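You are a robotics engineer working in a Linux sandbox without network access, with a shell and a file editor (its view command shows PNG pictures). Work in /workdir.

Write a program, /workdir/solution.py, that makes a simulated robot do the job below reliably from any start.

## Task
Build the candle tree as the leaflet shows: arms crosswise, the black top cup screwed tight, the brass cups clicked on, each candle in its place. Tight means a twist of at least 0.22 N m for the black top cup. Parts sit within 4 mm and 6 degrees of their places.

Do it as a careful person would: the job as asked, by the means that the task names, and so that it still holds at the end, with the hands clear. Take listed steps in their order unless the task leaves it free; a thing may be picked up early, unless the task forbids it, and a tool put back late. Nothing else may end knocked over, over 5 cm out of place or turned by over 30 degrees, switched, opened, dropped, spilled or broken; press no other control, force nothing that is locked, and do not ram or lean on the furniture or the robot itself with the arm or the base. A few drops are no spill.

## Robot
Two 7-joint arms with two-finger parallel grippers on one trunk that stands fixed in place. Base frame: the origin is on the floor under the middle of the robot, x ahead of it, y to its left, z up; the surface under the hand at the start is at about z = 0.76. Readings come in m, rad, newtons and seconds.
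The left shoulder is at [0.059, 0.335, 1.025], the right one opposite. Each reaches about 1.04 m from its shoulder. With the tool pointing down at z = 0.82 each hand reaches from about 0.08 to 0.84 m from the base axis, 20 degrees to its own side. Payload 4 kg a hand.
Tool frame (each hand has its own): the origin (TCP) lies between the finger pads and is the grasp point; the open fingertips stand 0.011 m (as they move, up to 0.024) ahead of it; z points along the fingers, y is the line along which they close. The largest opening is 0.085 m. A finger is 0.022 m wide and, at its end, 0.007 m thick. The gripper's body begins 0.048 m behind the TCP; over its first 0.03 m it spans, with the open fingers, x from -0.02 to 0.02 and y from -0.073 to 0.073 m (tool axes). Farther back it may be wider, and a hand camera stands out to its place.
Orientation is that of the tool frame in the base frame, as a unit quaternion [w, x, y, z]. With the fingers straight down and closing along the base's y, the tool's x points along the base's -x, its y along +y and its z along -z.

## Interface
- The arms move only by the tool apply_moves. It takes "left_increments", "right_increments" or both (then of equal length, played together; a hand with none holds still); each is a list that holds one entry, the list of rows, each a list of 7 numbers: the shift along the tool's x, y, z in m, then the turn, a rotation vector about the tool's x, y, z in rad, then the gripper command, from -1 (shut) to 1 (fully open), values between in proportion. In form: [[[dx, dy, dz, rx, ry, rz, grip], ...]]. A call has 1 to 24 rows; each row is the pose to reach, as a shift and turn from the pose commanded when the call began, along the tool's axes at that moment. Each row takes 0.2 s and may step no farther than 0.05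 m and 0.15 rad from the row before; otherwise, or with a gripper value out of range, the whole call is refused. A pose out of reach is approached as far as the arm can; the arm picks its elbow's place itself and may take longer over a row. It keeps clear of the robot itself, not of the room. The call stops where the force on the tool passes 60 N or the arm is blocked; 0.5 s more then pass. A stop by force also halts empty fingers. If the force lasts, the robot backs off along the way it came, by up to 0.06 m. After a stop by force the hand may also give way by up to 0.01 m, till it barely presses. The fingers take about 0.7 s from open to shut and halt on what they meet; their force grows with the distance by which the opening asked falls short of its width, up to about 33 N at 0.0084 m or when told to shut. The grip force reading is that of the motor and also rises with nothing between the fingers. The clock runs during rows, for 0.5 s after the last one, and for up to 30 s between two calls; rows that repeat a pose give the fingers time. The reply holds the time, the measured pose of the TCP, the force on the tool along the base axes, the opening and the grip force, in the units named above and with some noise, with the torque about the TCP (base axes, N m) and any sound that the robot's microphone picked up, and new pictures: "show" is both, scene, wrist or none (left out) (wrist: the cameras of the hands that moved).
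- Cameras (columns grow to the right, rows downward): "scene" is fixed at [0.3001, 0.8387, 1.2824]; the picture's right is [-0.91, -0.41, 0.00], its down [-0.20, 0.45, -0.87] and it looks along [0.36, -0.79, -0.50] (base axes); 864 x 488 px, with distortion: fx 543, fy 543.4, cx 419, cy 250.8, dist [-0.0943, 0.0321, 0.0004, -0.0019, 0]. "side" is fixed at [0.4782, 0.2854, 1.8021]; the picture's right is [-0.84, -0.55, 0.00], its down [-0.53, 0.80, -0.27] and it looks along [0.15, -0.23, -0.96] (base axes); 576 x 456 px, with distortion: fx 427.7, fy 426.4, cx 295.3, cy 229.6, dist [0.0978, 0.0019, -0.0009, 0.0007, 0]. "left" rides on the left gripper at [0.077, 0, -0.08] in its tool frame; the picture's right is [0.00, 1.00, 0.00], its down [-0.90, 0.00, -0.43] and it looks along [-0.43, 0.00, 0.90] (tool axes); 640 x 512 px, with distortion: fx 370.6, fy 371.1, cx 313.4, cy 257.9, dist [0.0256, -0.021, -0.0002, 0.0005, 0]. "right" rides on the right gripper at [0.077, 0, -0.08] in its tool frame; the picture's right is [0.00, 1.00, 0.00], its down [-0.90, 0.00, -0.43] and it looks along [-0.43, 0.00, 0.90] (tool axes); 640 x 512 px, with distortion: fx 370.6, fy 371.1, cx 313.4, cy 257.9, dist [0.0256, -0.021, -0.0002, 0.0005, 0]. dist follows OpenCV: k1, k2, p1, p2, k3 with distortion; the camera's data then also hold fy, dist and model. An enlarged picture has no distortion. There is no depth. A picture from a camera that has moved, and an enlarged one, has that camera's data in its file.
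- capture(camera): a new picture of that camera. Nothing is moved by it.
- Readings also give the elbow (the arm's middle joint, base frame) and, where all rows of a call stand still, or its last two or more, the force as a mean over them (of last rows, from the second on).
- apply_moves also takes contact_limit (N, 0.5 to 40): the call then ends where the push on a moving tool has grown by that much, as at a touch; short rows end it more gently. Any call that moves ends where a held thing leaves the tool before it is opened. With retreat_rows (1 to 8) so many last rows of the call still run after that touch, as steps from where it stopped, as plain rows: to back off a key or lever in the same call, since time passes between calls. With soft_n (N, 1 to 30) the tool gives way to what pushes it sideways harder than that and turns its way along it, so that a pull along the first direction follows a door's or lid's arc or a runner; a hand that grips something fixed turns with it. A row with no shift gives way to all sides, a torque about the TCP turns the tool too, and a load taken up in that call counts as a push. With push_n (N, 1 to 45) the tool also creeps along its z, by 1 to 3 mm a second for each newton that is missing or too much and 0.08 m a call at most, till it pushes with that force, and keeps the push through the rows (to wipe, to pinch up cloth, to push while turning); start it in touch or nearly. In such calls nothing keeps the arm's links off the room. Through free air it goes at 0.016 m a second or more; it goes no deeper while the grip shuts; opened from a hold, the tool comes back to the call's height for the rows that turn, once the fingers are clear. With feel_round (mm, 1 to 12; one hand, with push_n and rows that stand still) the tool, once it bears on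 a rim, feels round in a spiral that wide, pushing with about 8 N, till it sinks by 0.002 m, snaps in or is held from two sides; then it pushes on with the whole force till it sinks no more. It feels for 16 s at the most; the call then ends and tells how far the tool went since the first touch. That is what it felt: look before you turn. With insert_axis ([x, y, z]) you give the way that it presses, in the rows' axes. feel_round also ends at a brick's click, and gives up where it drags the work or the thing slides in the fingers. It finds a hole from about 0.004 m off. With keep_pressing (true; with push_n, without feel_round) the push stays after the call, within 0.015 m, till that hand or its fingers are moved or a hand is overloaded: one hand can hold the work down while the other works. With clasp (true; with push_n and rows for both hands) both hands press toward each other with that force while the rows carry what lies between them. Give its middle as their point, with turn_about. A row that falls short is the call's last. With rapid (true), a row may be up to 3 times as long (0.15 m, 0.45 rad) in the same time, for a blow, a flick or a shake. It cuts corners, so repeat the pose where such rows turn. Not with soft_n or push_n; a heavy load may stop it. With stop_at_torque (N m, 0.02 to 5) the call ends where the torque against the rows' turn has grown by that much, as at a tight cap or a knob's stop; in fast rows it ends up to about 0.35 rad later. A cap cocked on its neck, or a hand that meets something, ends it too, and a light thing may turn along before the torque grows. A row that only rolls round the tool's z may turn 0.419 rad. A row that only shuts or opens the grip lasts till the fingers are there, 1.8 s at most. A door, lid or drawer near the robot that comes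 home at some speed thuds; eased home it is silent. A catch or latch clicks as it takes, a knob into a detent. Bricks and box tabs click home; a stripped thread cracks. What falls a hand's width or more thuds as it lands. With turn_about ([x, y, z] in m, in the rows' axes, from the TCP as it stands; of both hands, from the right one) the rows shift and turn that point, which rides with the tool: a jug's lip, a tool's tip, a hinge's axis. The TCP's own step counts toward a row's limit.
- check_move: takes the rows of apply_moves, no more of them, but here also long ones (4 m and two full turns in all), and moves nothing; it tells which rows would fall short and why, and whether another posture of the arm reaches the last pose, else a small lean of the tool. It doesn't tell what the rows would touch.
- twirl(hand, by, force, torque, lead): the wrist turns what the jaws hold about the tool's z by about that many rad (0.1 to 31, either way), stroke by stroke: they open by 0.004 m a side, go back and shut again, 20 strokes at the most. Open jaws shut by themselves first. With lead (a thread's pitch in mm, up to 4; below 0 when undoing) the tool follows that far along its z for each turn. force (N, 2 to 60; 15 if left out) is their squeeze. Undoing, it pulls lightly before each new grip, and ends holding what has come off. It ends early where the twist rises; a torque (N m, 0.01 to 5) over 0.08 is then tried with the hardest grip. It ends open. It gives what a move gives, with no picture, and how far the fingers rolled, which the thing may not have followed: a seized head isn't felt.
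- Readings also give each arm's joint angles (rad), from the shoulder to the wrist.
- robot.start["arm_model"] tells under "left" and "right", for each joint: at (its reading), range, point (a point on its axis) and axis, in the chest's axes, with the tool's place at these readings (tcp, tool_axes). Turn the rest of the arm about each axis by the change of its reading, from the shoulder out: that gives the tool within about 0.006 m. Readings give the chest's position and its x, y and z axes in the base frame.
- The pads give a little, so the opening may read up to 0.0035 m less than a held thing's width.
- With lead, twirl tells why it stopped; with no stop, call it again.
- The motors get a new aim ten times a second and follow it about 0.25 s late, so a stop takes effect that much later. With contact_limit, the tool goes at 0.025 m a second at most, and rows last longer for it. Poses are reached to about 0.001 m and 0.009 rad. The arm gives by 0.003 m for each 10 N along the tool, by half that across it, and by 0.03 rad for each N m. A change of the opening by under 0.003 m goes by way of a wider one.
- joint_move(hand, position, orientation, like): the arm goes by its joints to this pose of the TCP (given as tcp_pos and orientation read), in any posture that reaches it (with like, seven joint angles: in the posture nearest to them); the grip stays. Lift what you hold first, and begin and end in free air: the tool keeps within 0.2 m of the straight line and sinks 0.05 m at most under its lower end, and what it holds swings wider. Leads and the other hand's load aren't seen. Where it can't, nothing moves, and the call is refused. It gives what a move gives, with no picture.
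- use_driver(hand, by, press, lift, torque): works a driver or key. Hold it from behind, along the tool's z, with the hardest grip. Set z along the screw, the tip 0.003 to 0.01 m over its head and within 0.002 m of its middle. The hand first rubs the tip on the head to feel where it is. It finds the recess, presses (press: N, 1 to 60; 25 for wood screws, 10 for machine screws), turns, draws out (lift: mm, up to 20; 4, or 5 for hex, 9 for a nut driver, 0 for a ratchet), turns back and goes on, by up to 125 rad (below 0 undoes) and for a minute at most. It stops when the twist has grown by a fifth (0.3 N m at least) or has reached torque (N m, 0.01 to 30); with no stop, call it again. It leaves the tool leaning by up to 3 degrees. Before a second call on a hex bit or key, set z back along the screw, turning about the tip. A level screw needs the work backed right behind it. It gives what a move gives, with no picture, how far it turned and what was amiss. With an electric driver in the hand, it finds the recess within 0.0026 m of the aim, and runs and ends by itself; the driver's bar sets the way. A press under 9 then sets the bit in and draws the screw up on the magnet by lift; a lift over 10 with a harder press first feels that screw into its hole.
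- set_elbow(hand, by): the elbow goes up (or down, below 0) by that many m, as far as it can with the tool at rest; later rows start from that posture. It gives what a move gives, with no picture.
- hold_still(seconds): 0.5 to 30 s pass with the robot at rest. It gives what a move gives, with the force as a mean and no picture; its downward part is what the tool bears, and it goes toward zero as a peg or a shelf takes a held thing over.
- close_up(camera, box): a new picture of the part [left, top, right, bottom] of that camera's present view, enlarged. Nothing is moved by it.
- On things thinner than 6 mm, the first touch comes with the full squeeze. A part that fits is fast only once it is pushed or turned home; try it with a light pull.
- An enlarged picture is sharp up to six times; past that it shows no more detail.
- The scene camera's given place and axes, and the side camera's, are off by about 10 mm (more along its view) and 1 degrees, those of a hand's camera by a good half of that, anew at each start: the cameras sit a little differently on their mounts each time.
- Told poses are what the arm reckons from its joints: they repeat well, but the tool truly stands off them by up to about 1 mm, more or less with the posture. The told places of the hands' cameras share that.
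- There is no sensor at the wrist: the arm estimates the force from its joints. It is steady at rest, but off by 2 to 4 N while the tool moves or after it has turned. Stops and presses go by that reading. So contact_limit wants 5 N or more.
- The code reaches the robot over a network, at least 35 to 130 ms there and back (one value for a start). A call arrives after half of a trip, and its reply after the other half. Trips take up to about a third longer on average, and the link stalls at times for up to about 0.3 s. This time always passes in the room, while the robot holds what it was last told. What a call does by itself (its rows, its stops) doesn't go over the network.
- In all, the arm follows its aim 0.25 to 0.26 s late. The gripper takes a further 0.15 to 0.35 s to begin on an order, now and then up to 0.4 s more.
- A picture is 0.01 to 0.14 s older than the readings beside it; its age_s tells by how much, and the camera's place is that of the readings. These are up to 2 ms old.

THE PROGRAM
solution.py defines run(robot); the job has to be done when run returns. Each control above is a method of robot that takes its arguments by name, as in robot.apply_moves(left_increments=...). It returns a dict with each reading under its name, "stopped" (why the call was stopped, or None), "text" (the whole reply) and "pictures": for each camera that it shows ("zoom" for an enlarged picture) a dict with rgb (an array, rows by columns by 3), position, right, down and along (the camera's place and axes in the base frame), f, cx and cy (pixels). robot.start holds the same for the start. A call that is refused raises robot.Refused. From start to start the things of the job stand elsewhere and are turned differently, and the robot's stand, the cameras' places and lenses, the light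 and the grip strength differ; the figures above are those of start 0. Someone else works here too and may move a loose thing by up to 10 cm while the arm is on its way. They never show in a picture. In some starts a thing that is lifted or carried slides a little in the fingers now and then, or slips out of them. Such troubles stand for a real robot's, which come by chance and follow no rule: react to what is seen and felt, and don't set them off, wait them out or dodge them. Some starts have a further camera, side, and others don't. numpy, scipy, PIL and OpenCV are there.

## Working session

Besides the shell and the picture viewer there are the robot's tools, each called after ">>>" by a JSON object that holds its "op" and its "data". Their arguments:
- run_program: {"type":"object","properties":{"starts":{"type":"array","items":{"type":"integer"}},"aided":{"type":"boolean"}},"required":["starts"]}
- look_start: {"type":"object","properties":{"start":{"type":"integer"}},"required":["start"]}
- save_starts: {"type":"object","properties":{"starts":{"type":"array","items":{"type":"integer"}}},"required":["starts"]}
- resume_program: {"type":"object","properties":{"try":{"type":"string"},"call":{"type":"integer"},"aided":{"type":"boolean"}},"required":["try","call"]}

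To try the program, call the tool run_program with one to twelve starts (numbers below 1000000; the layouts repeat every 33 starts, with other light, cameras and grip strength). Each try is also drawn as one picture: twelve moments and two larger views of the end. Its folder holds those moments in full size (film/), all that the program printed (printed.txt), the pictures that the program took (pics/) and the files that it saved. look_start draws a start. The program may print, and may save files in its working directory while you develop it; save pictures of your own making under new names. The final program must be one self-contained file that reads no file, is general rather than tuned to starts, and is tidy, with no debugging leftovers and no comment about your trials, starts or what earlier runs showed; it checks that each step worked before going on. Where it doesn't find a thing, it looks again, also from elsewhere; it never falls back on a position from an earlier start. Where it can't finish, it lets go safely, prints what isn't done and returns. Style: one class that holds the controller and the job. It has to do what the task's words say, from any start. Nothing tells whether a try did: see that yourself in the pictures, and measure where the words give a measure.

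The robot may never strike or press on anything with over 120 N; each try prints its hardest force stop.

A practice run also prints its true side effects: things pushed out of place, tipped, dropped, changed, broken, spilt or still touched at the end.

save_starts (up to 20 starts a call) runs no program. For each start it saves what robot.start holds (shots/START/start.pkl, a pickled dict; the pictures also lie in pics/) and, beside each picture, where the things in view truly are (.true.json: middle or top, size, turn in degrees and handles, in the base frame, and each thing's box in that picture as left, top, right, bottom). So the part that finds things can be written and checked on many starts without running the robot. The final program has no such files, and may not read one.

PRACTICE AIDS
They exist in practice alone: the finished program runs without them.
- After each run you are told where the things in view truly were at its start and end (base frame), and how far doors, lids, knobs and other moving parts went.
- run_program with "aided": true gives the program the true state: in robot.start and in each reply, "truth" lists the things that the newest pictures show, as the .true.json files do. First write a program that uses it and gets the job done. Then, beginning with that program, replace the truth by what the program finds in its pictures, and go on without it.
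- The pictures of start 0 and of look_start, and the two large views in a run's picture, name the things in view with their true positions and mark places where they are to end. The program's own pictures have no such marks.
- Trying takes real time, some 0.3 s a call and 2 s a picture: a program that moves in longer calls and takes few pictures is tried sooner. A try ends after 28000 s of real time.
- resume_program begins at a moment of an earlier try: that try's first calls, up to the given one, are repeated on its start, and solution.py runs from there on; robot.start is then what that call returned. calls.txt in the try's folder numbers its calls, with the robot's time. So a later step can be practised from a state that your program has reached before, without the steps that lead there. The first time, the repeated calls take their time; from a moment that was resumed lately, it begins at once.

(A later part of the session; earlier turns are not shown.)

```bash
cd /workdir && sed -n 421,900p src/f_job.py
```

```text
            if len(poses := resting_poses(scene, part.form, spot, lying)):
                yield poses

    def set_aside(self, part):
        """Moves a loose part to where there is room; tells whether that could be done."""
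        if not part.sure:
            self.examine(part)
        for goals in self.spare_poses(part):
            way = self.choose(transfers(self.scene(part), part, goals, grips(part.form, False)))
            if way:
                self.set_down(self.take(way), way.goal)
                return True
        return False

    def put_away(self, hand):
        """Frees a hand of its load: where there is room, or else right under it."""
        if self.rise(hand):
            held = Record(form=hand.load.form, pose=self.tool(hand) @ hand.load.pose)
            for goals in self.spare_poses(held):
                puts = goals @ inverse(hand.load.pose)
                costs = strain(hand.side, puts) + crowding(self.scene(), puts, hand.grip)
                if costs.min() < np.inf:
                    with suppress(OutOfReach):
                        return self.set_down(hand, goals[costs.argmin()])
        self.lower(hand, TABLE + 0.025, 0.004)
        self.let_go(hand)

    def short_of(self, hand, seat):
        return self.tool(hand)[2, 3] - seat[2, 3]

    def feel_in(self, hand):
        """Feels round for the hole, pressing lightly."""
        self.go(hand, hand.aim, rest=2, push_n=8, feel_round=2.5,
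                insert_axis=(-hand.aim[2, :3]).tolist())

    def vantage(self, hand, seat, target):
        """A pose near a seat from which the held part doesn't hide the camera's target."""
        load = hand.load
        if load.form.sort == "arm":
            return self.over(hand, shifted(seat, 0.05 * seat[:3, 1]))
        back = np.cross(seat[:3, 1], UP)
        camera = Record(pose=hand.mount, lens=hand.lens)
        top_row = project(camera, placed(load.pose, load.form.edges[:, :3]))[:, 1].min()
        for distance in np.arange(0.04, 0.12, 0.015):
            pose = self.over(hand, shifted(seat, distance * back))
            if project(camera, placed(inverse(pose), target + 0.008 * back))[1] < top_row:
                break
        return pose

    def line_up(self, hand, place, local):
        """Brings the held part just over its place; returns the tool's pose at the seat."""
        def seat(height=0.0):
            return shifted(self.tree @ local @ inverse(hand.load.pose), UP * height)

        mouth = (self.tree @ local)[:3, 3] + place.depth * UP
        with suppress(OutOfReach):
            self.travel(hand, self.vantage(hand, seat(place.depth + 0.02), mouth))
        if norm(self.tool(hand)[:3, 3] - mouth) > 0.22:
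            self.travel(hand, self.over(hand, seat(place.depth + 0.02)))
        self.look_in_hand(hand)
        self.locate_tree(hand, mouth)
        self.travel(hand, seat(place.depth + 0.012))
        self.look_in_hand(hand)
        tolerance = 0.8 * MM if place.form.sort in ("bead", "candle") else 0.5 * MM
        self.settle(hand, seat(place.depth + 0.003), tolerance)
        return seat()

    def lower(self, hand, height, pace):
        """Lowers a hand to a height; tells whether it got there without bearing on anything."""
        drop = self.tool(hand)[2, 3] - height
        return drop < 0 or self.go(hand, shifted(hand.aim, -UP * drop), pace=pace, contact_limit=7)

    def slide_on(self, hand, place, seat, feel):
        """Lowers the held part onto its place; tells whether it got far enough."""
        left = THREAD + (1.5 if feel else 2.5) * MM if place.form.sort == "cup" else 3 * MM
        entered = seat[2, 3] + max(place.depth - 0.024, 0)
        if not self.lower(hand, entered, 0.002) and self.short_of(hand, seat) > left:
            self.feel_in(hand)
        for _ in range(2):
            if self.short_of(hand, seat) > left:
                self.lower(hand, seat[2, 3], 0.005)
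        return self.short_of(hand, seat) < left

    def click_on(self, hand):
        """Presses the held brass cup home by small steps, so that the tree can't tip."""
        for _ in range(10):
            if not hand.load.clicked and self.reading[hand.side + "_contact_force"][2] < 14:
                self.go(hand, shifted(hand.aim, -1.5 * MM * UP))
        self.go(hand, shifted(hand.aim, UP * self.short_of(hand, hand.aim)))
        return hand.load.clicked

    def round_cup(self, hand, place, azimuth, angle=0.0):
        """Tool poses that turn a cup on the tree clockwise from an azimuth, as its thread leads."""
        seat = (self.tree @ place.local)[:3, 3]
        return [pose_of(seat + UP * max(THREAD - (place.turned + max(each, 0)) * PITCH, 0))
                @ spin(azimuth - each) @ hand.grip.pose
                for each in np.linspace(0, angle, int(abs(angle) / 0.135) + 2)[1:]]

    def stroke(self, hand, place, azimuth, angle):
        """Turns the top cup; tells whether it is so tight that the heavy base turns with it."""
        while angle > 0.05:
            free_run = 0.85 * THREAD / PITCH - place.turned
            piece = min(angle, free_run) if free_run > 0.4 else angle / np.ceil(angle / 0.36)
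            before = heading(self.tree[:3, 0])
            self.go(hand, *self.round_cup(hand, place, azimuth, piece), stop_at_torque=0.8,
                    turn_pace=0.14 if piece > 0.4 else 0.07)
            azimuth, angle, place.turned = azimuth - piece, angle - piece, place.turned + piece
            self.locate_tree(hand)
            log("   screw", place.turned, wrapped(before - heading(self.tree[:3, 0])), truths("base", "black"))  #d
            if wrapped(before - heading(self.tree[:3, 0])) > 0.07:
                return True
        return False

    def fasten(self, place):
        """Grips a cup that sits loose on the tree, and screws it tight or clicks it on."""
        others = [other for other in self.places if other.filled and other is not place]
        scene = scene_of(self.ground, self.built(places=others) + self.loose)
        side, grip, azimuth, angle = best_stroke(scene, place.form, (self.tree @ place.local)[:3, 3])
        hand = self.enlist(side)
        hand.grip, hand.opening = grip, grip.gape
        self.travel(hand, self.over(hand, *self.round_cup(hand, place, azimuth)))
        self.locate_tree(hand)
        self.go(hand, *self.round_cup(hand, place, azimuth), contact_limit=8)
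        limit = max(place.turned, THREAD / PITCH) + 4 * np.pi
        while not place.fast:
            self.settle(hand, *self.round_cup(hand, place, azimuth), MM)
            self.shut_on(hand, place.form)
            if place.form is TOP_CUP:
                place.fast = self.stroke(hand, place, azimuth, angle)
            else:
                place.fast = self.click_on(hand)
            self.let_go(hand)
            if not place.fast:
                if place.form is BRASS_CUP or place.turned > limit:
                    raise Trouble(f"the {place.form.name} doesn't get fast")
                self.go(hand, *self.round_cup(hand, place, azimuth - angle, -angle), rest=0)
        self.rise(hand)

    def mount(self, way, place):
        """Takes a part and fits it to the tree; the top cup is only started on its thread."""
        local = inverse(self.tree) @ way.goal
        hand = self.take(way)
        for attempt in range(3):
            on = self.slide_on(hand, place, self.line_up(hand, place, local), attempt > 0)
            if place.form is BRASS_CUP and (on or hand.load.clicked):
                on = place.fast = self.click_on(hand)
            if on or not self.rise(hand):
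                break
        if not on:
            raise Trouble(f"the {place.form.name} doesn't go on")
        if place.form is TOP_CUP:
            start, place.turned = shifted(hand.aim, -1.5 * MM * UP), 1.3
            self.go(hand, *(turned(start, -UP * angle, self.tree[:3, 3])
                            for angle in np.linspace(0, place.turned, 6)))
        self.let_go(hand)
        place.filled = True
        self.rise(hand)
        part = Record(form=place.form, pose=self.tree @ place.local)
        place.filled = bool(self.sight(hand, part)) or self.in_place(place)
        if not place.filled:
            place.fast = place.form.sort != "cup"
            raise Trouble(f"the {place.form.name} didn't stay in its place")

    # -----------------------------------------------------------------------------------------
    # The job
    # -----------------------------------------------------------------------------------------

    def shadowed(self):
        """The loose parts that the tree's arms would shut in."""
        def turn_of_form(form):
            return [any(place.form is form for place in step) for step in self.steps].index(True)

        for part in self.loose:
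            due = turn_of_form(part.form)
            if due > 1 and norm((middle_of(part) - self.tree[:3, 3])[:2]) < 0.2:
                tree = self.built(places=sum(self.steps[:due + (len(self.steps[due]) > 1)], []))
                later = [other for other in self.loose if turn_of_form(other.form) > due]
                if access(scene_of(self.ground, tree + later), part, False) > 5:
                    yield part

    def next_place(self):
        """The place to see to now: of the first open step the farthest, unless that is stuck."""
        def urgency(place):
            return -(place.setbacks // 4), norm(placed(frame, place.local[:3, 3])[:2] - (0, -0.2))

        frame = np.eye(4) if self.tree is None else self.tree
        for step in self.steps:
            if waiting := [place for place in step if not done(place)]:
                place = max(waiting, key=urgency)
                return place if place.setbacks < 8 else None
        return None

    def advance(self, place):
        """Fits or fastens the part for a place, or moves one so that this can be done."""
        if place.filled:
            return self.fasten(place)
        if place.form is LONG_ARM and any(self.set_aside(part) for part in self.shadowed()):
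            place.setbacks += 0.25
            return
        parts = [part for part in self.loose if part.form is place.form]
        if not parts:
            raise Trouble(f"no {place.form.name} is to be seen")
        goals = self.tree @ place.local @ symmetries(place.form)[:len(SPINS)]
        sweep = 5 if place.form is TOP_CUP else 0
        ways = [way for part in parts
                for way in transfers(self.scene(part), part, goals, grips(place.form, True), sweep)]
        part = min(ways, key=lambda way: way.cost).part if ways else parts[0]
        if not part.sure:
            return self.examine(part)
        if way := self.choose([way for way in ways if way.part.sure]):
            return self.mount(way, place)
        near_part = sorted(self.loose, key=lambda other: gap(other, part))[:4]
        near_tree = sorted(self.loose, key=lambda other: gap(other, self.built()[0]))[:2]
        movable = parts + near_part + near_tree if place.setbacks < 2 else near_tree + near_part
        if not any(self.set_aside(other) for other in movable):
            raise Trouble(f"there is no way to take the {place.form.name}")
        place.setbacks += 0.5

    def inspect(self):
        """Looks at the finished tree from three sides, and reopens the places of lost candles."""
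        candles = self.steps[-1]
        shown = np.zeros(len(candles), bool)
        for hand in self.circle(self.tree[:3, 3] + 0.13 * UP, 0.25):
            self.locate_tree(hand)
            shown = [seen or self.sight(hand, part)
                     for seen, part in zip(shown, self.built(places=candles)[1:])]
            if all(shown):
                return
        for place, seen in zip(candles, shown):
            place.filled = bool(seen)
        raise Trouble("a candle has left its place")

    def face_forward(self):
        """Rolls the hands so that their cameras are on the side away from the robot."""
        for hand in self.hands.values():
            wrist = -np.sign(SHOULDERS[hand.side][1]) * self.reading[hand.side + "_joint angles"][6]
            roll = wrist + wrapped(twist_of(hand.side, hand.aim) - wrist)
            self.go(hand, hand.aim @ spin(roll / 2), hand.aim @ spin(roll), rest=0)

    def back_off(self):
        """Empties the hands and takes them out of the way."""
        for hand in self.hands.values():
            if hand.load:
                self.put_away(hand)
            if hand.grip and not hand.parked:
                self.let_go(hand)
                self.rise(hand)
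            self.park(hand)

    def take_stock(self, place):
        """Looks at everything anew after a setback at a place, whose part may have ended there."""
        self.back_off()
        self.survey()
        if not done(place):
            place.filled = self.in_place(place)

    def build(self):
        self.face_forward()
        self.carry_on()

    def carry_on(self):
        upset = None
        while place := self.next_place():
            try:
                if self.ground is None:
                    self.survey()
                elif upset:
                    self.take_stock(upset)
                else:
                    self.advance(place)
                upset = None
                if all(map(done, self.places)):
                    self.inspect()
            except (Trouble, self.robot.Refused) as trouble:
                print(f"Setback: {trouble}.")
                upset = upset or place
                place.setbacks += 1
        for _ in range(2):
            with suppress(Trouble, self.robot.Refused):
                self.back_off()
        undone = [place.form.name for place in self.places if not done(place)]
        print("Not fitted: " + ", ".join(undone) + "." if undone else "The candle tree is built.")


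def run(robot):
    CandleTreeBuilder(robot).build()
```

```bash
cd /workdir && cat src/c_vision.py
```

```text
from b_parts import *  #-


# ---------------------------------------------------------------------------------------------
# Pictures
# ---------------------------------------------------------------------------------------------

MOUNT = pose_of((0.0769, 0, -0.079), turn((0, -0.4448, 0)) @ turn(UP * np.pi / 2))
CELL = 2 * MM
MAP_CORNER = np.array([0.2, -0.8])
MAP_SIZE = (440, 840)


def view_of(picture):
    """A picture without distortion, at several scales, with its lens."""
    lens = np.array([[picture["f"], 0, picture["cx"] - 0.5],
                     [0, picture.get("fy", picture["f"]), picture["cy"] - 0.5], [0, 0, 1]])
    image = np.asarray(picture["rgb"], np.float32)
    if picture.get("dist") is not None:
        maps = cv2.initUndistortRectifyMap(lens, np.array(picture["dist"], float), None, lens,
                                           image.shape[1::-1], cv2.CV_32F)
        image = cv2.remap(image, *maps, cv2.INTER_CUBIC, borderMode=cv2.BORDER_REPLICATE)
    levels = [cv2.GaussianBlur(np.clip(image, 0, 255), (0, 0), 0.6)]
    for _ in range(4):
        levels.append(cv2.pyrDown(levels[-1]))
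    return Record(levels=levels, lens=lens, size=np.array(image.shape[1::-1]), pose=MOUNT,
                  clear=np.ones(image.shape[:2], np.uint8), tone=np.zeros(3))


def project(view, points):
    pixels = (points - view.pose[:3, 3]) @ view.pose[:3, :3] @ view.lens.T
    return pixels[..., :2] / np.maximum(pixels[..., 2:], 0.005)


def sampled(image, pixels, **how):
    return cv2.remap(image, pixels.astype(np.float32), None, cv2.INTER_LINEAR, **how)


def paint(mask, view, points, value):
    hull = cv2.convexHull(np.int32(np.round(project(view, points))))
    cv2.fillConvexPoly(mask, hull, value)
    cv2.polylines(mask, [hull], True, value, 3)


def disc(radius):
    return np.uint8(np.hypot(*np.mgrid[-radius:radius + 1, -radius:radius + 1]) < radius + 0.45)


def grown(image, radius):
    return cv2.dilate(image + np.uint8(0), disc(radius))


def shrunk(image, radius):
    return cv2.erode(image + np.uint8(0), disc(radius))


def tones(colours):
    """Redness, yellowness and lightness on a logarithmic scale."""
    return np.log(colours + 8) @ np.float32([[1, 0, 1 / 3], [-1, 1, 1 / 3], [0, -1, 1 / 3]])


def situate(view, mount, tool, opening, table_tone):
    """Gives a view its place in the room, its fingers' mask and the table's tone in it."""
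    view.pose = mount
    for box in finger_boxes(opening):
        for side in (1, -1):
            paint(view.clear, view, corners(*box) * (1, side, 1), 0)
    view.pose, view.tool = tool @ mount, tool
    seen = tones(view.levels[3]).reshape(-1, 3)
    table = seen[(np.abs(seen - table_tone) < (0.05, 0.05, 0.6)).all(1)]
    view.tone = np.median(table, 0) if len(table) > 0.15 * len(seen) else table_tone
    return view


def tinted(colour, view, colours):
    """Which pixels show a material, judged against the tone of the table."""
    red, yellow, light = np.moveaxis(tones(colours) - view.tone, -1, 0)
    grey = (np.abs(red + 0.12) < 0.11) & (np.abs(yellow - red) < 0.1)
    return {"red": lambda: (red > 0.35) & (yellow < 0.05),
            "green": lambda: (red < -0.3) & (yellow > 0),
            "brass": lambda: (yellow - red > 0.17) & (red > -0.14) & (yellow > 0.1),
            "white": lambda: (red > -0.175) & (red < -0.05) & (np.abs(yellow + 0.03) < 0.105)
            & (light > -0.2) & (yellow - red + 0.15 * light > 0.035),
            "black": lambda: grey & (light < -0.55),
            "slate": lambda: grey & (red < -0.06) & (red > -0.2) & (light < 0),
            "walnut": lambda: (red > 0.03) & (red < 0.3) & (np.abs(yellow - red + 0.11) < 0.065),
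            "beech": lambda: (red > 0) & (red < 0.2) & (yellow > 0.1) & (yellow - red > 0.03),
            "mat": lambda: (red < -0.14) & (red > -0.33) & (yellow < -0.11) & (light > -0.7),
            "table": lambda: (np.abs(red) < 0.075) & (np.abs(yellow - 0.85 * red) < 0.04)
            & (light > -0.9)}[colour]()


def edges_near(view, points, normals, reach):
    """Offsets and strengths of the picture's edges along each normal, and the colours there."""
    shown = sampled(view.clear, project(view, points[None]))[0] + 1e-6
    depth = np.average((points - view.pose[:3, 3]) @ view.pose[:3, 2], weights=shown)
    pixel = max(depth, 0.03) / view.lens[0, 0]
    reach = max(reach, 2 * pixel)
    level = int(np.clip(np.log2(reach / pixel / 5), 0, len(view.levels) - 1))
    step = 0.7 * pixel * 2 ** level
    count = int(np.ceil(reach / step)) + 3
    along = np.arange(-count, count + 1) * step
    pixels = project(view, points[:, None] + normals[:, None] * along[:, None])
    seen = sampled(view.clear, pixels[:, count - 2:count + 3]).all(1)
    colours = sampled(view.levels[level], pixels / 2 ** level, borderMode=cv2.BORDER_REPLICATE)
    change = norm(colours[:, 3:-1] - colours[:, 1:-3])
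    before, here, after = change[:, :-2], change[:, 1:-1], change[:, 2:]
    peak = (here > before) & (here >= after) & seen[:, None]
    fraction = np.clip((after - before) / (4 * here - 2 * before - 2 * after + 1e-6), -0.5, 0.5)
    return Record(offset=along[3:-3] + step * fraction, seen=seen, pixel=pixel, reach=reach,
                  strength=peak * here / (norm(colours[:, 3:-3]) + 60),
                  inner=colours[:, :-6], outer=colours[:, 6:])


def best_edges(found, expected=0.0):
    """For each point the distance to its likeliest edge, and how far that can be trusted."""
    miss = found.offset - np.reshape(expected, (-1, 1))
    merit = np.minimum(found.strength, 0.25) ** 0.7 * np.exp(-2 * (miss / found.reach) ** 2)
    choice = np.arange(len(miss)), merit.argmax(1)
    trust = np.clip(found.strength[choice] / 0.07 - 0.25, 0, 1)
    return miss[choice], trust / (1 + (2.5 * miss[choice] / found.reach) ** 2) ** 2


def find_mount(views):
    """Where a camera sits on its hand, from the edges of the open fingers' pads."""
    lines = [((11, 44.14, -25), (11, 44.14, 6), 16), ((11, 49.23, -25), (11, 49.23, 6), 16),
             ((11, 45, -26.18), (11, 48.3, -26.18), 4), ((-7, 42.6, 11.14), (7, 42.6, 11.14), 10),
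             ((-10.81, 42.6, -22), (-10.81, 42.6, 6), 12)]
    samples = np.array([np.multiply([point * MM, unit(np.subtract(end, start))], (1, side, 1))
                        for side in (1, -1) for start, end, count in lines
                        for point in np.linspace(start, end, count)])
    points, tangents = samples[:, 0], samples[:, 1]
    view = Record(**vars(views[0]))
    view.levels = [np.mean(same, 0) for same in zip(*(each.levels for each in views))]
    normals = unit(np.cross(tangents, points - MOUNT[:3, 3]))
    shifts = np.mgrid[-12:13, -12:13, -20:21].reshape(3, -1).T * MM
    light = np.log(view.levels[1].mean(2) + 20)
    one, other = (sampled(light, project(view, points + side * normals - shifts[:, None]) / 2,
                          borderMode=cv2.BORDER_REPLICATE) for side in (-MM, MM))
    view.pose = shifted(MOUNT, shifts[np.minimum(np.abs(one - other), 0.35).sum(1).argmax()])
    for reach in (2, 1.5, 1, 1, 0.7, 0.7):
        eye = view.pose[:3, 3]
        normals = unit(np.cross(tangents, points - eye))
        miss, trust = best_edges(edges_near(view, points, normals, reach * MM))
        slope = -np.hstack([normals, np.cross(points - eye, normals)])
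        step = np.linalg.solve(slope.T * trust @ slope + 2e-4 * np.eye(6), slope.T @ (trust * miss))
        view.pose = shifted(turned(view.pose, step[3:], eye), step[:3])
    return view.pose, trust.mean()


def fit(form, pose, views, reaches, spread, prior=None):
    """Moves a shape till its edges lie on those of the views.

    The search narrows through reaches (mm). Spread tells how far the pose may be from the prior:
    three shifts in mm and three turns in rad. Blur may swell the outline, and of several views each
    may be a little off by itself. Quality is the share of the silhouette that was found; evidence
    also counts the creases, and ranks different attitudes at one place.
    """
    prior = pose if prior is None else prior
    far = np.array([norm(view.pose[:3, 3] - pose[:3, 3]) for view in views])
    slack = far * (1.5e-3 if len(views) > 1 else 1e-6)
    swell = 0.3 * np.mean(far / [view.lens[0, 0] for view in views])
    stiffness = np.r_[np.array(spread) * (MM, MM, MM, 1, 1, 1), swell, np.repeat(slack, 2)] ** -2.0
    step = np.zeros(len(stiffness))
    for reach in reaches:
        middle = placed(pose, form.middle)
        matches = []
        for index, view in enumerate(views):
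            points, normals, lengths, rim = outline(form, pose, view.pose[:3, 3])
            found = edges_near(view, points, normals, reach * MM + 1.5 * slack[index])
            found.reach = max(reach * MM, 2 * found.pixel)
            if form.sort != "base":
                inside = tinted(form.colour, view, found.inner[rim])
                found.strength[rim] *= np.where(inside, 1, 0.5)
            slope = np.zeros((len(points), len(step)))
            slope[:, :7] = np.c_[normals, np.cross(points - middle, normals), rim]
            slope[:, 7 + 2 * index:9 + 2 * index] = normals @ view.pose[:3, :2]
            matches.append((found, slope, lengths * found.seen, rim))
        strayed, step[:6] = np.zeros(len(step)), 0
        strayed[:6] = *(middle - placed(prior, form.middle)), *turn_of(pose @ inverse(prior))
        for _ in range(3):
            normal, pull, tally = np.diag(stiffness), -stiffness * (strayed + step), []
            for found, slope, lengths, rim in matches:
                miss, trust = best_edges(found, slope @ step)
                weight = 0.5 * trust * lengths / ((0.25 * found.reach) ** 2 + (0.15 * MM) ** 2)
                normal, pull = normal + slope.T * weight @ slope, pull + slope.T @ (weight * miss)
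                tally.append((trust[rim] @ lengths[rim] / max(lengths[rim].sum(), 40),
                              (trust - np.where(rim, 0.5, 0.2)) @ lengths))
            step += np.linalg.solve(normal, pull)
        pose = shifted(turned(pose, step[3:6], middle), step[:3])
    quality, evidence = np.mean(sorted(tally)[-3:], 0)
    return Record(form=form, pose=pose, quality=quality, evidence=evidence)


def refit(part, view, spread):
    """Fits a part from several first guesses, since its rings are easily taken for each other."""
    tries = [fit(part.form, part.pose, [view], (5, 3, 2, 1.2, 0.8, 0.6), spread)]
    for nudge in ((0, 0, 0), (0, 2, 0), (0, -2, 0), (0, 0, 4), (0, 0, -4)):
        guess = shifted(part.pose, view.pose[:3, :3] @ nudge * MM)
        tries.append(fit(part.form, guess, [view], (1.5, 1.2, 0.8, 0.6), spread, part.pose))
    return max(tries, key=lambda each: each.evidence)


# ---------------------------------------------------------------------------------------------
# Finding the parts on the table
# ---------------------------------------------------------------------------------------------

def from_above(view, mask, height):
    """A picture's mask, laid on the map's cells at a height over the table."""
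    plane = np.array([[0, CELL, MAP_CORNER[0]], [CELL, 0, MAP_CORNER[1]], [0, 0, TABLE + height]])
    plane[:, 2] -= view.pose[:3, 3]
    return cv2.warpPerspective(mask.astype(np.uint8), view.lens @ view.pose[:3, :3].T @ plane,
                               MAP_SIZE[::-1], flags=cv2.INTER_NEAREST | cv2.WARP_INVERSE_MAP)


def patches(views, height, radius, half_length=0.0):
    """Places and headings where the views' masks agree on a round or oblong patch, best first."""
    votes = sum(from_above(view, view.mask & view.clear, height) for view in views)
    voters = sum(from_above(view, view.clear, height) for view in views)
    share = cv2.pyrDown(np.float32(votes / np.maximum(voters, 1.5)))
    size = int((half_length + radius + 0.02) / CELL / 2)
    x, y = np.mgrid[-size:size + 1, -size:size + 1] * 2 * CELL
    angles = np.linspace(0, np.pi, 1 + int(half_length * 450), endpoint=False)
    scores = []
    for angle in angles:
        along, across = x * np.cos(angle) + y * np.sin(angle), y * np.cos(angle) - x * np.sin(angle)
        beyond = np.hypot(np.maximum(np.abs(along) - half_length, 0), across) - radius
        body, ring = beyond < 0, (beyond > 0.003) & (beyond < 0.015)
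        scores.append(cv2.filter2D(share, -1, body / body.sum() - ring / ring.sum()))
    best, angle = np.max(scores, 0), angles[np.argmax(scores, 0)]
    cells = np.argwhere((best > 0.2) & (best >= cv2.dilate(best, np.ones((7, 7)))))
    cells = cells[np.argsort(-best[tuple(cells.T)])]
    return [(MAP_CORNER + cell * 2 * CELL, angle[tuple(cell)]) for cell in cells]


def attitudes(form, middle, angle, lying=False):
    """Poses in which a part may be at a place, the usual one first."""
    if form.sort == "arm":
        turns = [(0, (roll, 0, 0)) for roll in (0, 0.35, -0.35, 0.7, -0.7, 1.57, -1.57, 2.6, -2.6)]
    elif form.sort == "candle" and lying:
        turns = [(0, (0, tip, 0)) for tip in (1.57, -1.57, 1.1, -1.1, 2, -2)]
    elif form.sort in ("base", "candle"):
        turns = [(0, (0, 0, 0))]
    else:
        tips = (1.57,) if form.reversible else (0.4 if form.sort == "bead" else 0.85, 1.85)
        turns = [(0, (0, 0, 0)), (0, (0, np.pi, 0))]
        turns += [(yaw, (0, tip, 0)) for tip in tips for yaw in np.arange(9) * 0.7]
    return [pose_of(middle, turn(UP * (angle + yaw)) @ turn(tip)) @ pose_of(-form.middle)
            for yaw, tip in turns]


def guesses(form, views, count):
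    """Groups of poses in which a part may be, one group for each patch of its colour."""
    def at(seen, middle, half_length=0.0):
        return [attitudes(form, np.r_[place, TABLE + middle], angle, half_length > 0)
                for place, angle in patches(views, seen, form.radius, half_length)[:count]]

    if form is BASE:
        return at(0.01, form.height / 2)
    if form.sort == "arm":
        return at(0.018, 0.018, form.span)
    if form.sort == "candle":
        return at(0.072, 0.045) + at(0.016, 0.016, 0.027)
    return at(form.height / 2 + 0.004, form.height / 2 + 0.004)


def middle_of(part):
    return placed(part.pose, part.form.middle)


def spine(part):
    """Points along the longest line through a part."""
    form = part.form
    half = ((form.span, 0, 0) if form.sort == "arm"
            else UP * max(form.height / 2 - form.radius, 0))
    return placed(part.pose, form.middle + np.linspace(-1, 1, 15)[:, None] * half)


def gap(one, other):
    return norm(spine(one)[:, None] - spine(other)).min() - one.form.radius - other.form.radius


def underside(part):
    return placed(part.pose, part.form.edges[:, :3])[:, 2].min()


def in_sight(view, part):
    """The share of a part that a view takes in."""
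    points = placed(part.pose, part.form.edges[None, ::25, :3])
    return sampled(view.clear, project(view, points)).mean()


def best_views(views, part, count=4):
    """The nearest views that show most of a part."""
    costs = [(norm(view.pose[:3, 3] - part.pose[:3, 3]) - 0.4 * share, index)
             for index, view in enumerate(views) if (share := in_sight(view, part)) > 0.6]
    return [views[index] for _, index in sorted(costs)[:count]]


def shadow_of(parts, view):
    """The pixels of a view that some parts fill."""
    mask = np.zeros_like(view.clear)
    for part in parts:
        for body in part.form.solids:
            paint(mask, view, placed(part.pose, body.edges[:, :3]), 1)
    return mask


def cover(part, view):
    """How much more of a part's colour shows within its outline than right around it."""
    body = np.zeros_like(view.clear)
    paint(body, view, placed(part.pose, part.form.solids[0].edges[:, :3]), 1)
    inside, ring = shrunk(body, 2) & view.clear, (grown(body, 4) - body) & view.clear
    return cv2.mean(view.mask, inside)[0] - cv2.mean(view.mask, ring)[0]


def studs_show(part, views):
    tops = placed(part.pose, [(side * part.form.span, 0, part.form.height) for side in (1, -1)])
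    window = np.mgrid[-9:10, -9:10].reshape(2, -1).T
    brass = [tinted("brass", view, sampled(view.levels[0], project(view, tops)[:, None] + window))
             for view in views]
    return (np.sum(brass, 2).mean(0) > 8).all()


def best_fit(form, poses, views):
    """The attitude that fits best; the others are tried only if the first leaves doubt."""
    spread = (8, 8, 0.5, 0.003, 0.003, 0.001) if form is BASE else (8, 8, 4, 0.3, 0.3, 0.3)
    usual, *others = poses
    tries = [fit(form, usual, views, (8, 8, 5, 4, 3, 2, 1.5), spread)]
    tries[0].evidence += 10 * (lean(usual) < 1 and form.sort != "arm")
    if form.sort == "arm" and studs_show(tries[0], views):
        others = [pose for pose in others if lean(pose) < 1]
    if tries[0].quality < 0.8 or lean(usual) > 1:
        rough = [fit(form, pose, views, (8, 5, 3), spread) for pose in others]
        tries += [fit(form, each.pose, views, (4, 3, 2, 1.5), spread)
                  for each in sorted(rough, key=lambda each: -each.evidence)[:3]]
    return max(tries, key=lambda each: (underside(each) > TABLE - 8 * MM, each.evidence))


def find(form, views, count, known):
    """The parts of one form that lie about apart from the known ones, likeliest first."""
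    for view in views:
        mask = np.uint8(tinted(form.colour, view, view.levels[0]) > shadow_of(known, view))
        widest = 1.7 * form.radius * view.lens[0, 0] / (view.pose[2, 3] - TABLE)
        narrow = cv2.distanceTransform(mask, cv2.DIST_L2, 5) < widest
        view.mask = mask * (cv2.distanceTransform(np.uint8(narrow), cv2.DIST_L2, 5) > 1.4 * widest)
    found = []
    for poses in guesses(form, views, count + 5):
        near = best_views(views, Record(form=form, pose=poses[0]))
        if len(near) > 1:
            part = best_fit(form, poses, near)
            part.rank = part.quality * np.median([cover(part, view) for view in near])
            part.rank *= max(in_sight(view, part) for view in near) ** 2
            part.rank += 0.25 * (form.sort == "arm" and studs_show(part, near))
            if known:
                away = norm((middle_of(part) - middle_of(known[0])) * (2, 1, 0))
                part.rank *= np.interp(away, (0.5, 0.75), (1, 0.55))
            found.append(part)
    kept = []
    for part in sorted(found, key=lambda each: -each.rank):
        if all(gap(part, other) > -16 * MM for other in kept + known):
            kept.append(part)
    return kept
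```

```bash
cd /workdir && cat src/d_map.py tools/debug.py tools/build.py tools/scr.py tools/dig.py
```

```text
from c_vision import *  #-


# ---------------------------------------------------------------------------------------------
# The map of heights
# ---------------------------------------------------------------------------------------------

MAT = 0.009
PLACES = np.moveaxis(np.indices(MAP_SIZE), 0, -1) * CELL + MAP_CORNER


def cells_of(points):
    index = np.clip((points[..., :2] - MAP_CORNER) / CELL + 0.5, 0, np.subtract(MAP_SIZE, 1))
    return tuple(np.moveaxis(index.astype(np.int32), -1, 0))


def with_parts(ground, parts):
    heights = np.zeros_like(ground)
    for part in parts:
        points = placed(part.pose, part.form.skin)
        np.maximum.at(heights, cells_of(points), points[:, 2] - TABLE)
    return np.maximum(ground, shrunk(grown(heights, 1), 1))


def at_rest(part):
    """A part's pose with the noise taken out of a level attitude and of its height."""
    form, middle = part.form, middle_of(part)
    if form.sort == "arm":
        yaw, pitch, roll = Rotation.from_matrix(part.pose[:3, :3]).as_euler("ZYX")
        angles = yaw, pitch * (abs(pitch) > 0.025), roll * (abs(roll) > 0.13)
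    else:
        axis = part.pose[:3, 2] * (-1 if form.reversible and lean(part.pose) > np.pi / 2 else 1)
        tip = np.arccos(np.clip(axis[2], -1, 1))
        off_level = wrapped(tip, np.pi if form.sort == "cup" else np.pi / 2)
        angles = heading(axis), tip - off_level * (abs(off_level) < 0.003 / form.reach), 0
    pose = pose_of(middle, Rotation.from_euler("ZYX", angles).as_matrix()) @ pose_of(-form.middle)
    floating = underside(Record(form=form, pose=pose)) - TABLE
    if floating > 0.004:
        floating = (floating - MAT) * (abs(floating - MAT) < 0.002)
    return shifted(pose, -UP * floating)


def ground_of(views, parts):
    """Heights over the table of all that isn't a part, and the area that surely is table.

    Mats, rails and the rack are told by their colours. The strip behind the mats, where the
    leaflet stands, counts as a steep slope.
    """
    masks = []
    for view in views:
        table, mat, beech = (tinted(colour, view, view.levels[0])
                             for colour in ("table", "mat", "beech"))
        hidden = grown(shadow_of(parts, view), 2)
        beech = shrunk(grown(grown(shrunk(beech > hidden, 1), 1), 12), 12)
        other = grown(shrunk(view.clear > (table | mat | grown(hidden | beech, 4)), 4), 4)
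        masks.append(np.dstack([view.clear, mat, beech, other]) * (view.clear > hidden)[..., None])

    def shares(height):
        votes = sum(from_above(view, mask, height) for view, mask in zip(views, masks))
        return np.moveaxis(votes[..., 1:] / np.maximum(votes[..., :1], 1), -1, 0)

    ground, mats = np.zeros(MAP_SIZE, np.float32), []
    mat, beech, other = shares(MAT)
    ground[grown(shrunk(other > 0.7, 4), 5) > 0] = 0.035
    taken = np.uint8(with_parts(0 * ground, parts) > 0)
    blue = grown(shrunk(mat + beech > 0.5, 5), 5)
    blue |= shrunk(grown(blue, 16), 16) & grown(taken, 5)
    for contour in cv2.findContours(blue, cv2.RETR_EXTERNAL, cv2.CHAIN_APPROX_SIMPLE)[0]:
        patch = cv2.fillPoly(np.zeros_like(blue), [contour], 1) > 0
        if mat[patch].sum() * CELL ** 2 > 0.02:
            mats.append(np.int32(np.round(cv2.boxPoints(cv2.minAreaRect(contour)))))
        ground[patch] = 0.02
    cv2.fillPoly(ground, mats, MAT)
    ground[(shares(0.017)[1] > 0.55) & (shrunk(ground, 3) > 0)] = 0.017
    ground[grown(shrunk(shares(0.029)[1] > 0.55, 4), 4) > 0] = 0.029
    boxes = mats or [cv2.findNonZero(taken)[:, 0]]
    rows, columns = np.indices(MAP_SIZE)
    front, back = max(box[:, 1].min() for box in boxes), min(box[:, 1].max() for box in boxes)
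    beside = np.abs(columns - np.clip(columns, *np.sort(np.vstack(boxes)[:, 0])[[0, -1]]))
    ground[(rows < front) & (ground > MAT)] = 0
    behind = (rows - back) * CELL - 0.08
    for part in parts:
        ahead, aside = np.moveaxis(PLACES - middle_of(part)[:2], -1, 0)
        behind = np.minimum(behind, ahead + 0.25 * np.abs(aside) - part.form.radius - 0.028)
    slope = np.float32(np.minimum(1.8 * behind, 0.28))
    return np.maximum(ground, slope), (rows > front + 20) & (rows < back) & (beside < 70)


# ======================= development only =======================
import os, sys, pickle, time, builtins, traceback
np.set_printoptions(precision=3, suppress=True, linewidth=200)
_LOG = open('log.txt', 'w'); _S = Record(n=0, t=0, truth=[], job=None, cups=0, real={}, t0=time.time())
FORMS = {f.name: f for f in (BASE, GREEN_BEAD, RED_BEAD, WHITE_BEAD, LONG_ARM, SHORT_ARM, TOP_CUP, BRASS_CUP, GREEN_CANDLE, WHITE_CANDLE, RED_CANDLE)}
def log(*a): builtins.print(*[round(float(x), 3) if isinstance(x, float) else x for x in a], file=_LOG); _LOG.flush()
def print(*a): builtins.print(*a); log('!!', _S.n, *a)
def mm(v): return '[' + ' '.join('%.1f' % (x * 1e3) for x in v) + ']'
class _Robot:
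    def __init__(s, r): s.r = r; s.start = r.start; s.Refused = r.Refused
    def __getattr__(s, name):
        def f(**k):
            _S.n += 1
            t0 = time.time()
            try: r = getattr(s.r, name)(**k); _S.real[name] = _S.real.get(name, 0) + time.time() - t0
            except s.Refused as e: log('   #%d' % _S.n, name, 'REFUSED', e); raise
            if name in ('capture', 'close_up'): _S.truth = r.get('truth') or []
            elif name == 'check_move':
                if 'short' in r['text']: log('   #%d check' % _S.n, r['text'][:170])
            else:
                h = k.get('hand') or ('left' if 'left_increments' in k else 'right'); _S.t = r['t']
                ex = [l[:260] for l in r['text'].split('\n') if not l.startswith(('t:', 'left_', 'right_', 'chest')) and 'allow a turn' not in l]
                who = [x.name for x in traceback.extract_stack() if x.name not in ('go', 'f', 'g')][-1]
                log('      #%d %.0fs %s %s' % (_S.n, r['t'], h[0], who), len(k.get(h + '_increments', [[]])[0]), mm(r[h + '_tcp_pos']), 'F', np.array(r[h + '_contact_force']), 'Tz', r[h + '_torque'][2], 'w%.1f' % (r[h + '_width'] * 1e3),
                    *(['q', np.round(r[h + '_joint angles'], 1)] if who in ('travel', 'park') else []), *ex)
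                _S.truth = r.get('truth') or []
                
            return r
        return f
def _overlay(v, parts):
    im = np.uint8(np.clip(v.levels[0], 0, 255))[..., ::-1].copy(); im[(grown(v.clear, 1) > v.clear)] = (255, 255, 0)
    for (form, pose), c in zip(parts, ((0, 255, 255), (255, 0, 255))):
        for u in project(v, outline(form, pose, v.pose[:3, 3])[0])[::3 if c[1] else 1]:
            if np.abs(u).max() < 2000: cv2.circle(im, (int(u[0] * 16), int(u[1] * 16)), 20, c, -1, cv2.LINE_AA, 4)
    return im
def _true(form, pose):
    w = form.name.split(); c = placed(pose, (BASE if form.sort == 'base' else form).middle)
    T = [t for t in _S.truth if ('base' in t['name'] if form.sort == 'base' else w[0] in t['name'] and t['name'].endswith(w[-1]))]
    if not T: return ''
    t = min(T, key=lambda t: norm(c - t['centre']))
    return 'err %s tilt %.0f/%s' % (mm(c - t['centre']), np.degrees(lean(pose)), t['tilt']) + (' dyaw %.1f' % wrapped(np.degrees(heading(pose[:3, 0])) - t['yaw'], 90) if form.sort in ('arm', 'base') else '')
def truths(*words):
    return ' '.join('%s %s y%s t%s;' % (t['name'].split()[0], mm(t['centre']).replace('.0', ''), t['yaw'], t['tilt']) for t in _S.truth if any(w in t['name'] for w in words) and t['centre'][2] > .82)
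def note(who, pose, r, *views):
    form = r.form; W = views[0].tool if who == 'look_in_hand' else np.eye(4)
    log('   #%d fit %s %s q%.2f' % (_S.n, who, form.name, r.quality), 'moved', mm(middle_of(r) - placed(pose, form.middle)), np.degrees(turn_of(r.pose @ inverse(pose))).round(1), _true(form, W @ r.pose))
    cv2.imwrite('f%04d_%s.jpg' % (_S.n, who), np.hstack([_overlay(v, [(form, pose), (form, r.pose)]) for v in views]))
_fit, _refit = fit, refit
def fit(form, pose, views, *a, **k):
    r = _fit(form, pose, views, *a, **k); f = sys._getframe(1)
    if f.f_code.co_name == 'examine': note('examine', pose, r, *views)
    return r
def refit(part, view, spread):
    r = _refit(part, view, spread)
    if sys._getframe(1).f_code.co_name == 'sight': note('sight', part.pose, r, view)
    return r
def _pack(o):
    if isinstance(o, Record): return ('F', o.name) if hasattr(o, 'solids') else ('R', {k: _pack(v) for k, v in vars(o).items()})
    if isinstance(o, list): return ('L', [_pack(x) for x in o])
    if isinstance(o, dict): return ('D', {k: _pack(v) for k, v in o.items()})
    return ('V', o)
def _unpack(o):
    k, v = o
    return FORMS[v] if k == 'F' else Record(**_unpack(('D', v))) if k == 'R' else [_unpack(x) for x in v] if k == 'L' else {a: _unpack(b) for a, b in v.items()} if k == 'D' else v
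def _wrap(name, before=None, after=None):
    f = getattr(CandleTreeBuilder, name, None)
    if not f: return
    def g(s, *a, **k):
        if before: before(s, *a)
        r = f(s, *a, **k)
        if after: after(s, r, *a)
        return r
    setattr(CandleTreeBuilder, name, g)
def _save(s, *a):
    pickle.dump(_pack({k: v for k, v in vars(s).items() if k not in ('robot', 'reading', 'places')}), open('state%04d.pkl' % _S.n, 'wb'))
    n = sum(done(p) for p in s.places); log('== #%d %.0fs real %.0fs filled %d' % (_S.n, _S.t, time.time() - _S.t0, n))
    _S.cups = n >= 6
    if n >= STOP: raise KeyboardInterrupt
_wrap('advance', _save); _wrap('inspect', _save)
_wrap('take', lambda s, w: log(' take', w.part.form.name, mm(middle_of(w.part)), 'lean %.0f' % np.degrees(lean(w.part.pose)), w.side, 'cost %.1f' % w.cost, 'tilt %.2f' % np.arctan2(w.grip.pose[0, 2], -w.grip.pose[2, 2]), mm(w.grip.pose[:3, 3]), 'twist %.1f>%.1f' % (twist_of(w.side, w.pick), twist_of(w.side, w.goal @ w.grip.pose)), 'to', mm(w.goal[:3, 3])))
_wrap('survey', None, lambda s, r, *a: log(' survey', [round(float(h.mount_trust), 2) for h in s.hands.values()], *['%s %s %.0f r%.2f;' % (p.form.name, np.round(middle_of(p), 3), np.degrees(lean(p.pose)), getattr(p, 'rank', 0)) for p in s.loose]))
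_wrap('measure_post', None, lambda s, r: log(' post', mm(s.tree[:3, 3]), np.degrees(heading(s.tree[:3, 0])), _true(BASE, s.tree)))
_wrap('slide_on', None, lambda s, r, h, p, seat, feel: log(' slide_on', p.form.name, r, mm(s.tool(h)[:3, 3] - seat[:3, 3])))
_wrap('click_on', None, lambda s, r, h: log(' click_on', r))
def run(robot):
    robot = _Robot(robot)
    try:
        if RESUME:
            _S.n = int(RESUME[-8:-4])
            if 'left_tcp_pos' not in robot.start: robot.start = robot.hold_still(seconds=0.5)
            job = CandleTreeBuilder(robot); old = _unpack(pickle.loads(STATE))
            for h in job.hands: vars(job.hands[h]).update(vars(old['hands'][h]))
            for p, q in zip(job.places, sum(old.pop('steps'), [])): vars(p).update(filled=q.filled, fast=getattr(q, 'fast', q.filled or p.fast), turned=getattr(q, 'turned', 0))
            del old['hands']; vars(job).update(old); job.carry_on()
        else: CandleTreeBuilder(robot).build()
    except KeyboardInterrupt: pass
    except Exception: log(traceback.format_exc()); raise
    if _S.truth or 'truth' in robot.start:
        robot.capture(camera='scene'); log('TRUTH', truths('cup', 'candle', 'arm', 'bead'))
    log('END #%d %.0fs real %.0fs cpu %.0fs' % (_S.n, _S.t, time.time() - _S.t0, time.process_time()), {k: int(v) for k, v in _S.real.items()})
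"""build.py final | build.py [STOP] [state.pkl]"""
import sys,glob,re
final=sys.argv[1:2]==['final']
src=''.join(open(f).read() for f in sorted(glob.glob('/workdir/src/*.py')))
out=''.join(l for l in src.splitlines(True) if not l.rstrip().endswith(('#-','#d') if final else '#-'))
if not final:
    r=sys.argv[2] if len(sys.argv)>2 else None
    out+='\nSTOP=%s; RESUME=%r; STATE=%r\n'%(sys.argv[1] if len(sys.argv)>1 else 99,r,r and open(r,'rb').read())+open('/workdir/tools/debug.py').read()
import dis,builtins
code=compile(out,'solution.py','exec'); G={}; exec(code,G)
def walk(c):
    for i in dis.get_instructions(c):
        if i.opname=='LOAD_GLOBAL' and i.argval not in G and not hasattr(builtins,i.argval): print('UNDEFINED',i.argval,c.co_name)
    for k in c.co_consts:
        if hasattr(k,'co_code'): walk(k)
walk(code)
for m in set(re.findall(r'self\.(\w+)\(',out)):
    if not hasattr(G['CandleTreeBuilder'],m): print('NO METHOD',m)
pass; open('/workdir/solution.py','w').write(out); print(out.count('\n'),'lines')
import sys,re
for d in sys.argv[1:]:
    L=open('/workdir/runs/%s/log.txt'%d).read().split('\n'); print('##',d); F=''; last=-9; out=[]
    for l in L:
        if l.startswith(' take black') or 'slide_on black' in l: print(l[:150])
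        m=re.search(r'(stroke|mount) \d+ \[(.*?)\] F \[(.*?)\] Tz (\S+)',l)
        if m: F='z%s F%s'%(m[2].split()[2],','.join('%.0f'%float(x) for x in m[3].split()))
        if m and m[1]=='mount': out.append('first '+F)
        m=re.match(r'   screw (\S+) (\S+) (.*)',l)
        if m:
            b=re.search(r'black \[(\d+) (-?\d+) (\d+)\] y(\S+) t(\d+)',l); c=re.search(r'candle \[(\d+) (-?\d+) (\d+)\] y(\S+) t(\d+)',l)
            if float(m[1])-last>(1.5 if float(m[1])<20 else 3) or abs(float(m[2]))>0.02: last=float(m[1]); out.append('%.1f d%s %s cup z%s y%s t%s base %s,%s y%s'%(float(m[1]),m[2],F,b[3],b[4][:-2],b[5],c[1],c[2],c[4][:-2]))
    print('\n'.join(' | '.join(out[i:i+2]) for i in range(0,len(out),2)))
"""dig.py run-prefixes: one digest a run"""
import sys,glob,re,numpy as np
for p in sys.argv[1:]:
  for d in sorted(glob.glob('/workdir/runs/%s*'%p),key=lambda d:int(d.split('start')[1])):
    try: L=open(d+'/log.txt').read().split('\n')
    except OSError: continue
    n=int(d.split('start')[1]); T=[l for l in L if l.startswith('TRUTH')]
    print('##',d.split('/')[-1],'L%d'%(n%33),*[l.split(' {')[0] for l in L if l.startswith('END')],'takes',sum(l.startswith(' take') for l in L),'feels',sum('feel_in' in l for l in L),'tilts',*[''.join(re.findall(r' t(\d+);',l)) for l in T],
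      'screw',*['%s/%s'%tuple(l.split()[1:3]) for l in L if l.startswith('   screw')][-3:])
    for i,l in enumerate(L):
        m=re.search(r'F \[(.*?)\]',l)
        if l.startswith(('!!','Traceback')) or re.match(r' (slide|click)_on.*False',l) or 'REFUSED' in l or 'out of reach' in l or re.search(r'heard: (?!snap)',l) or m and np.abs(np.array(m[1].split(),float)).max()>14: print('   ',i+1,re.sub(r' +',' ',re.sub(r' q \[.*?\]','',l.strip()))[:170])
```

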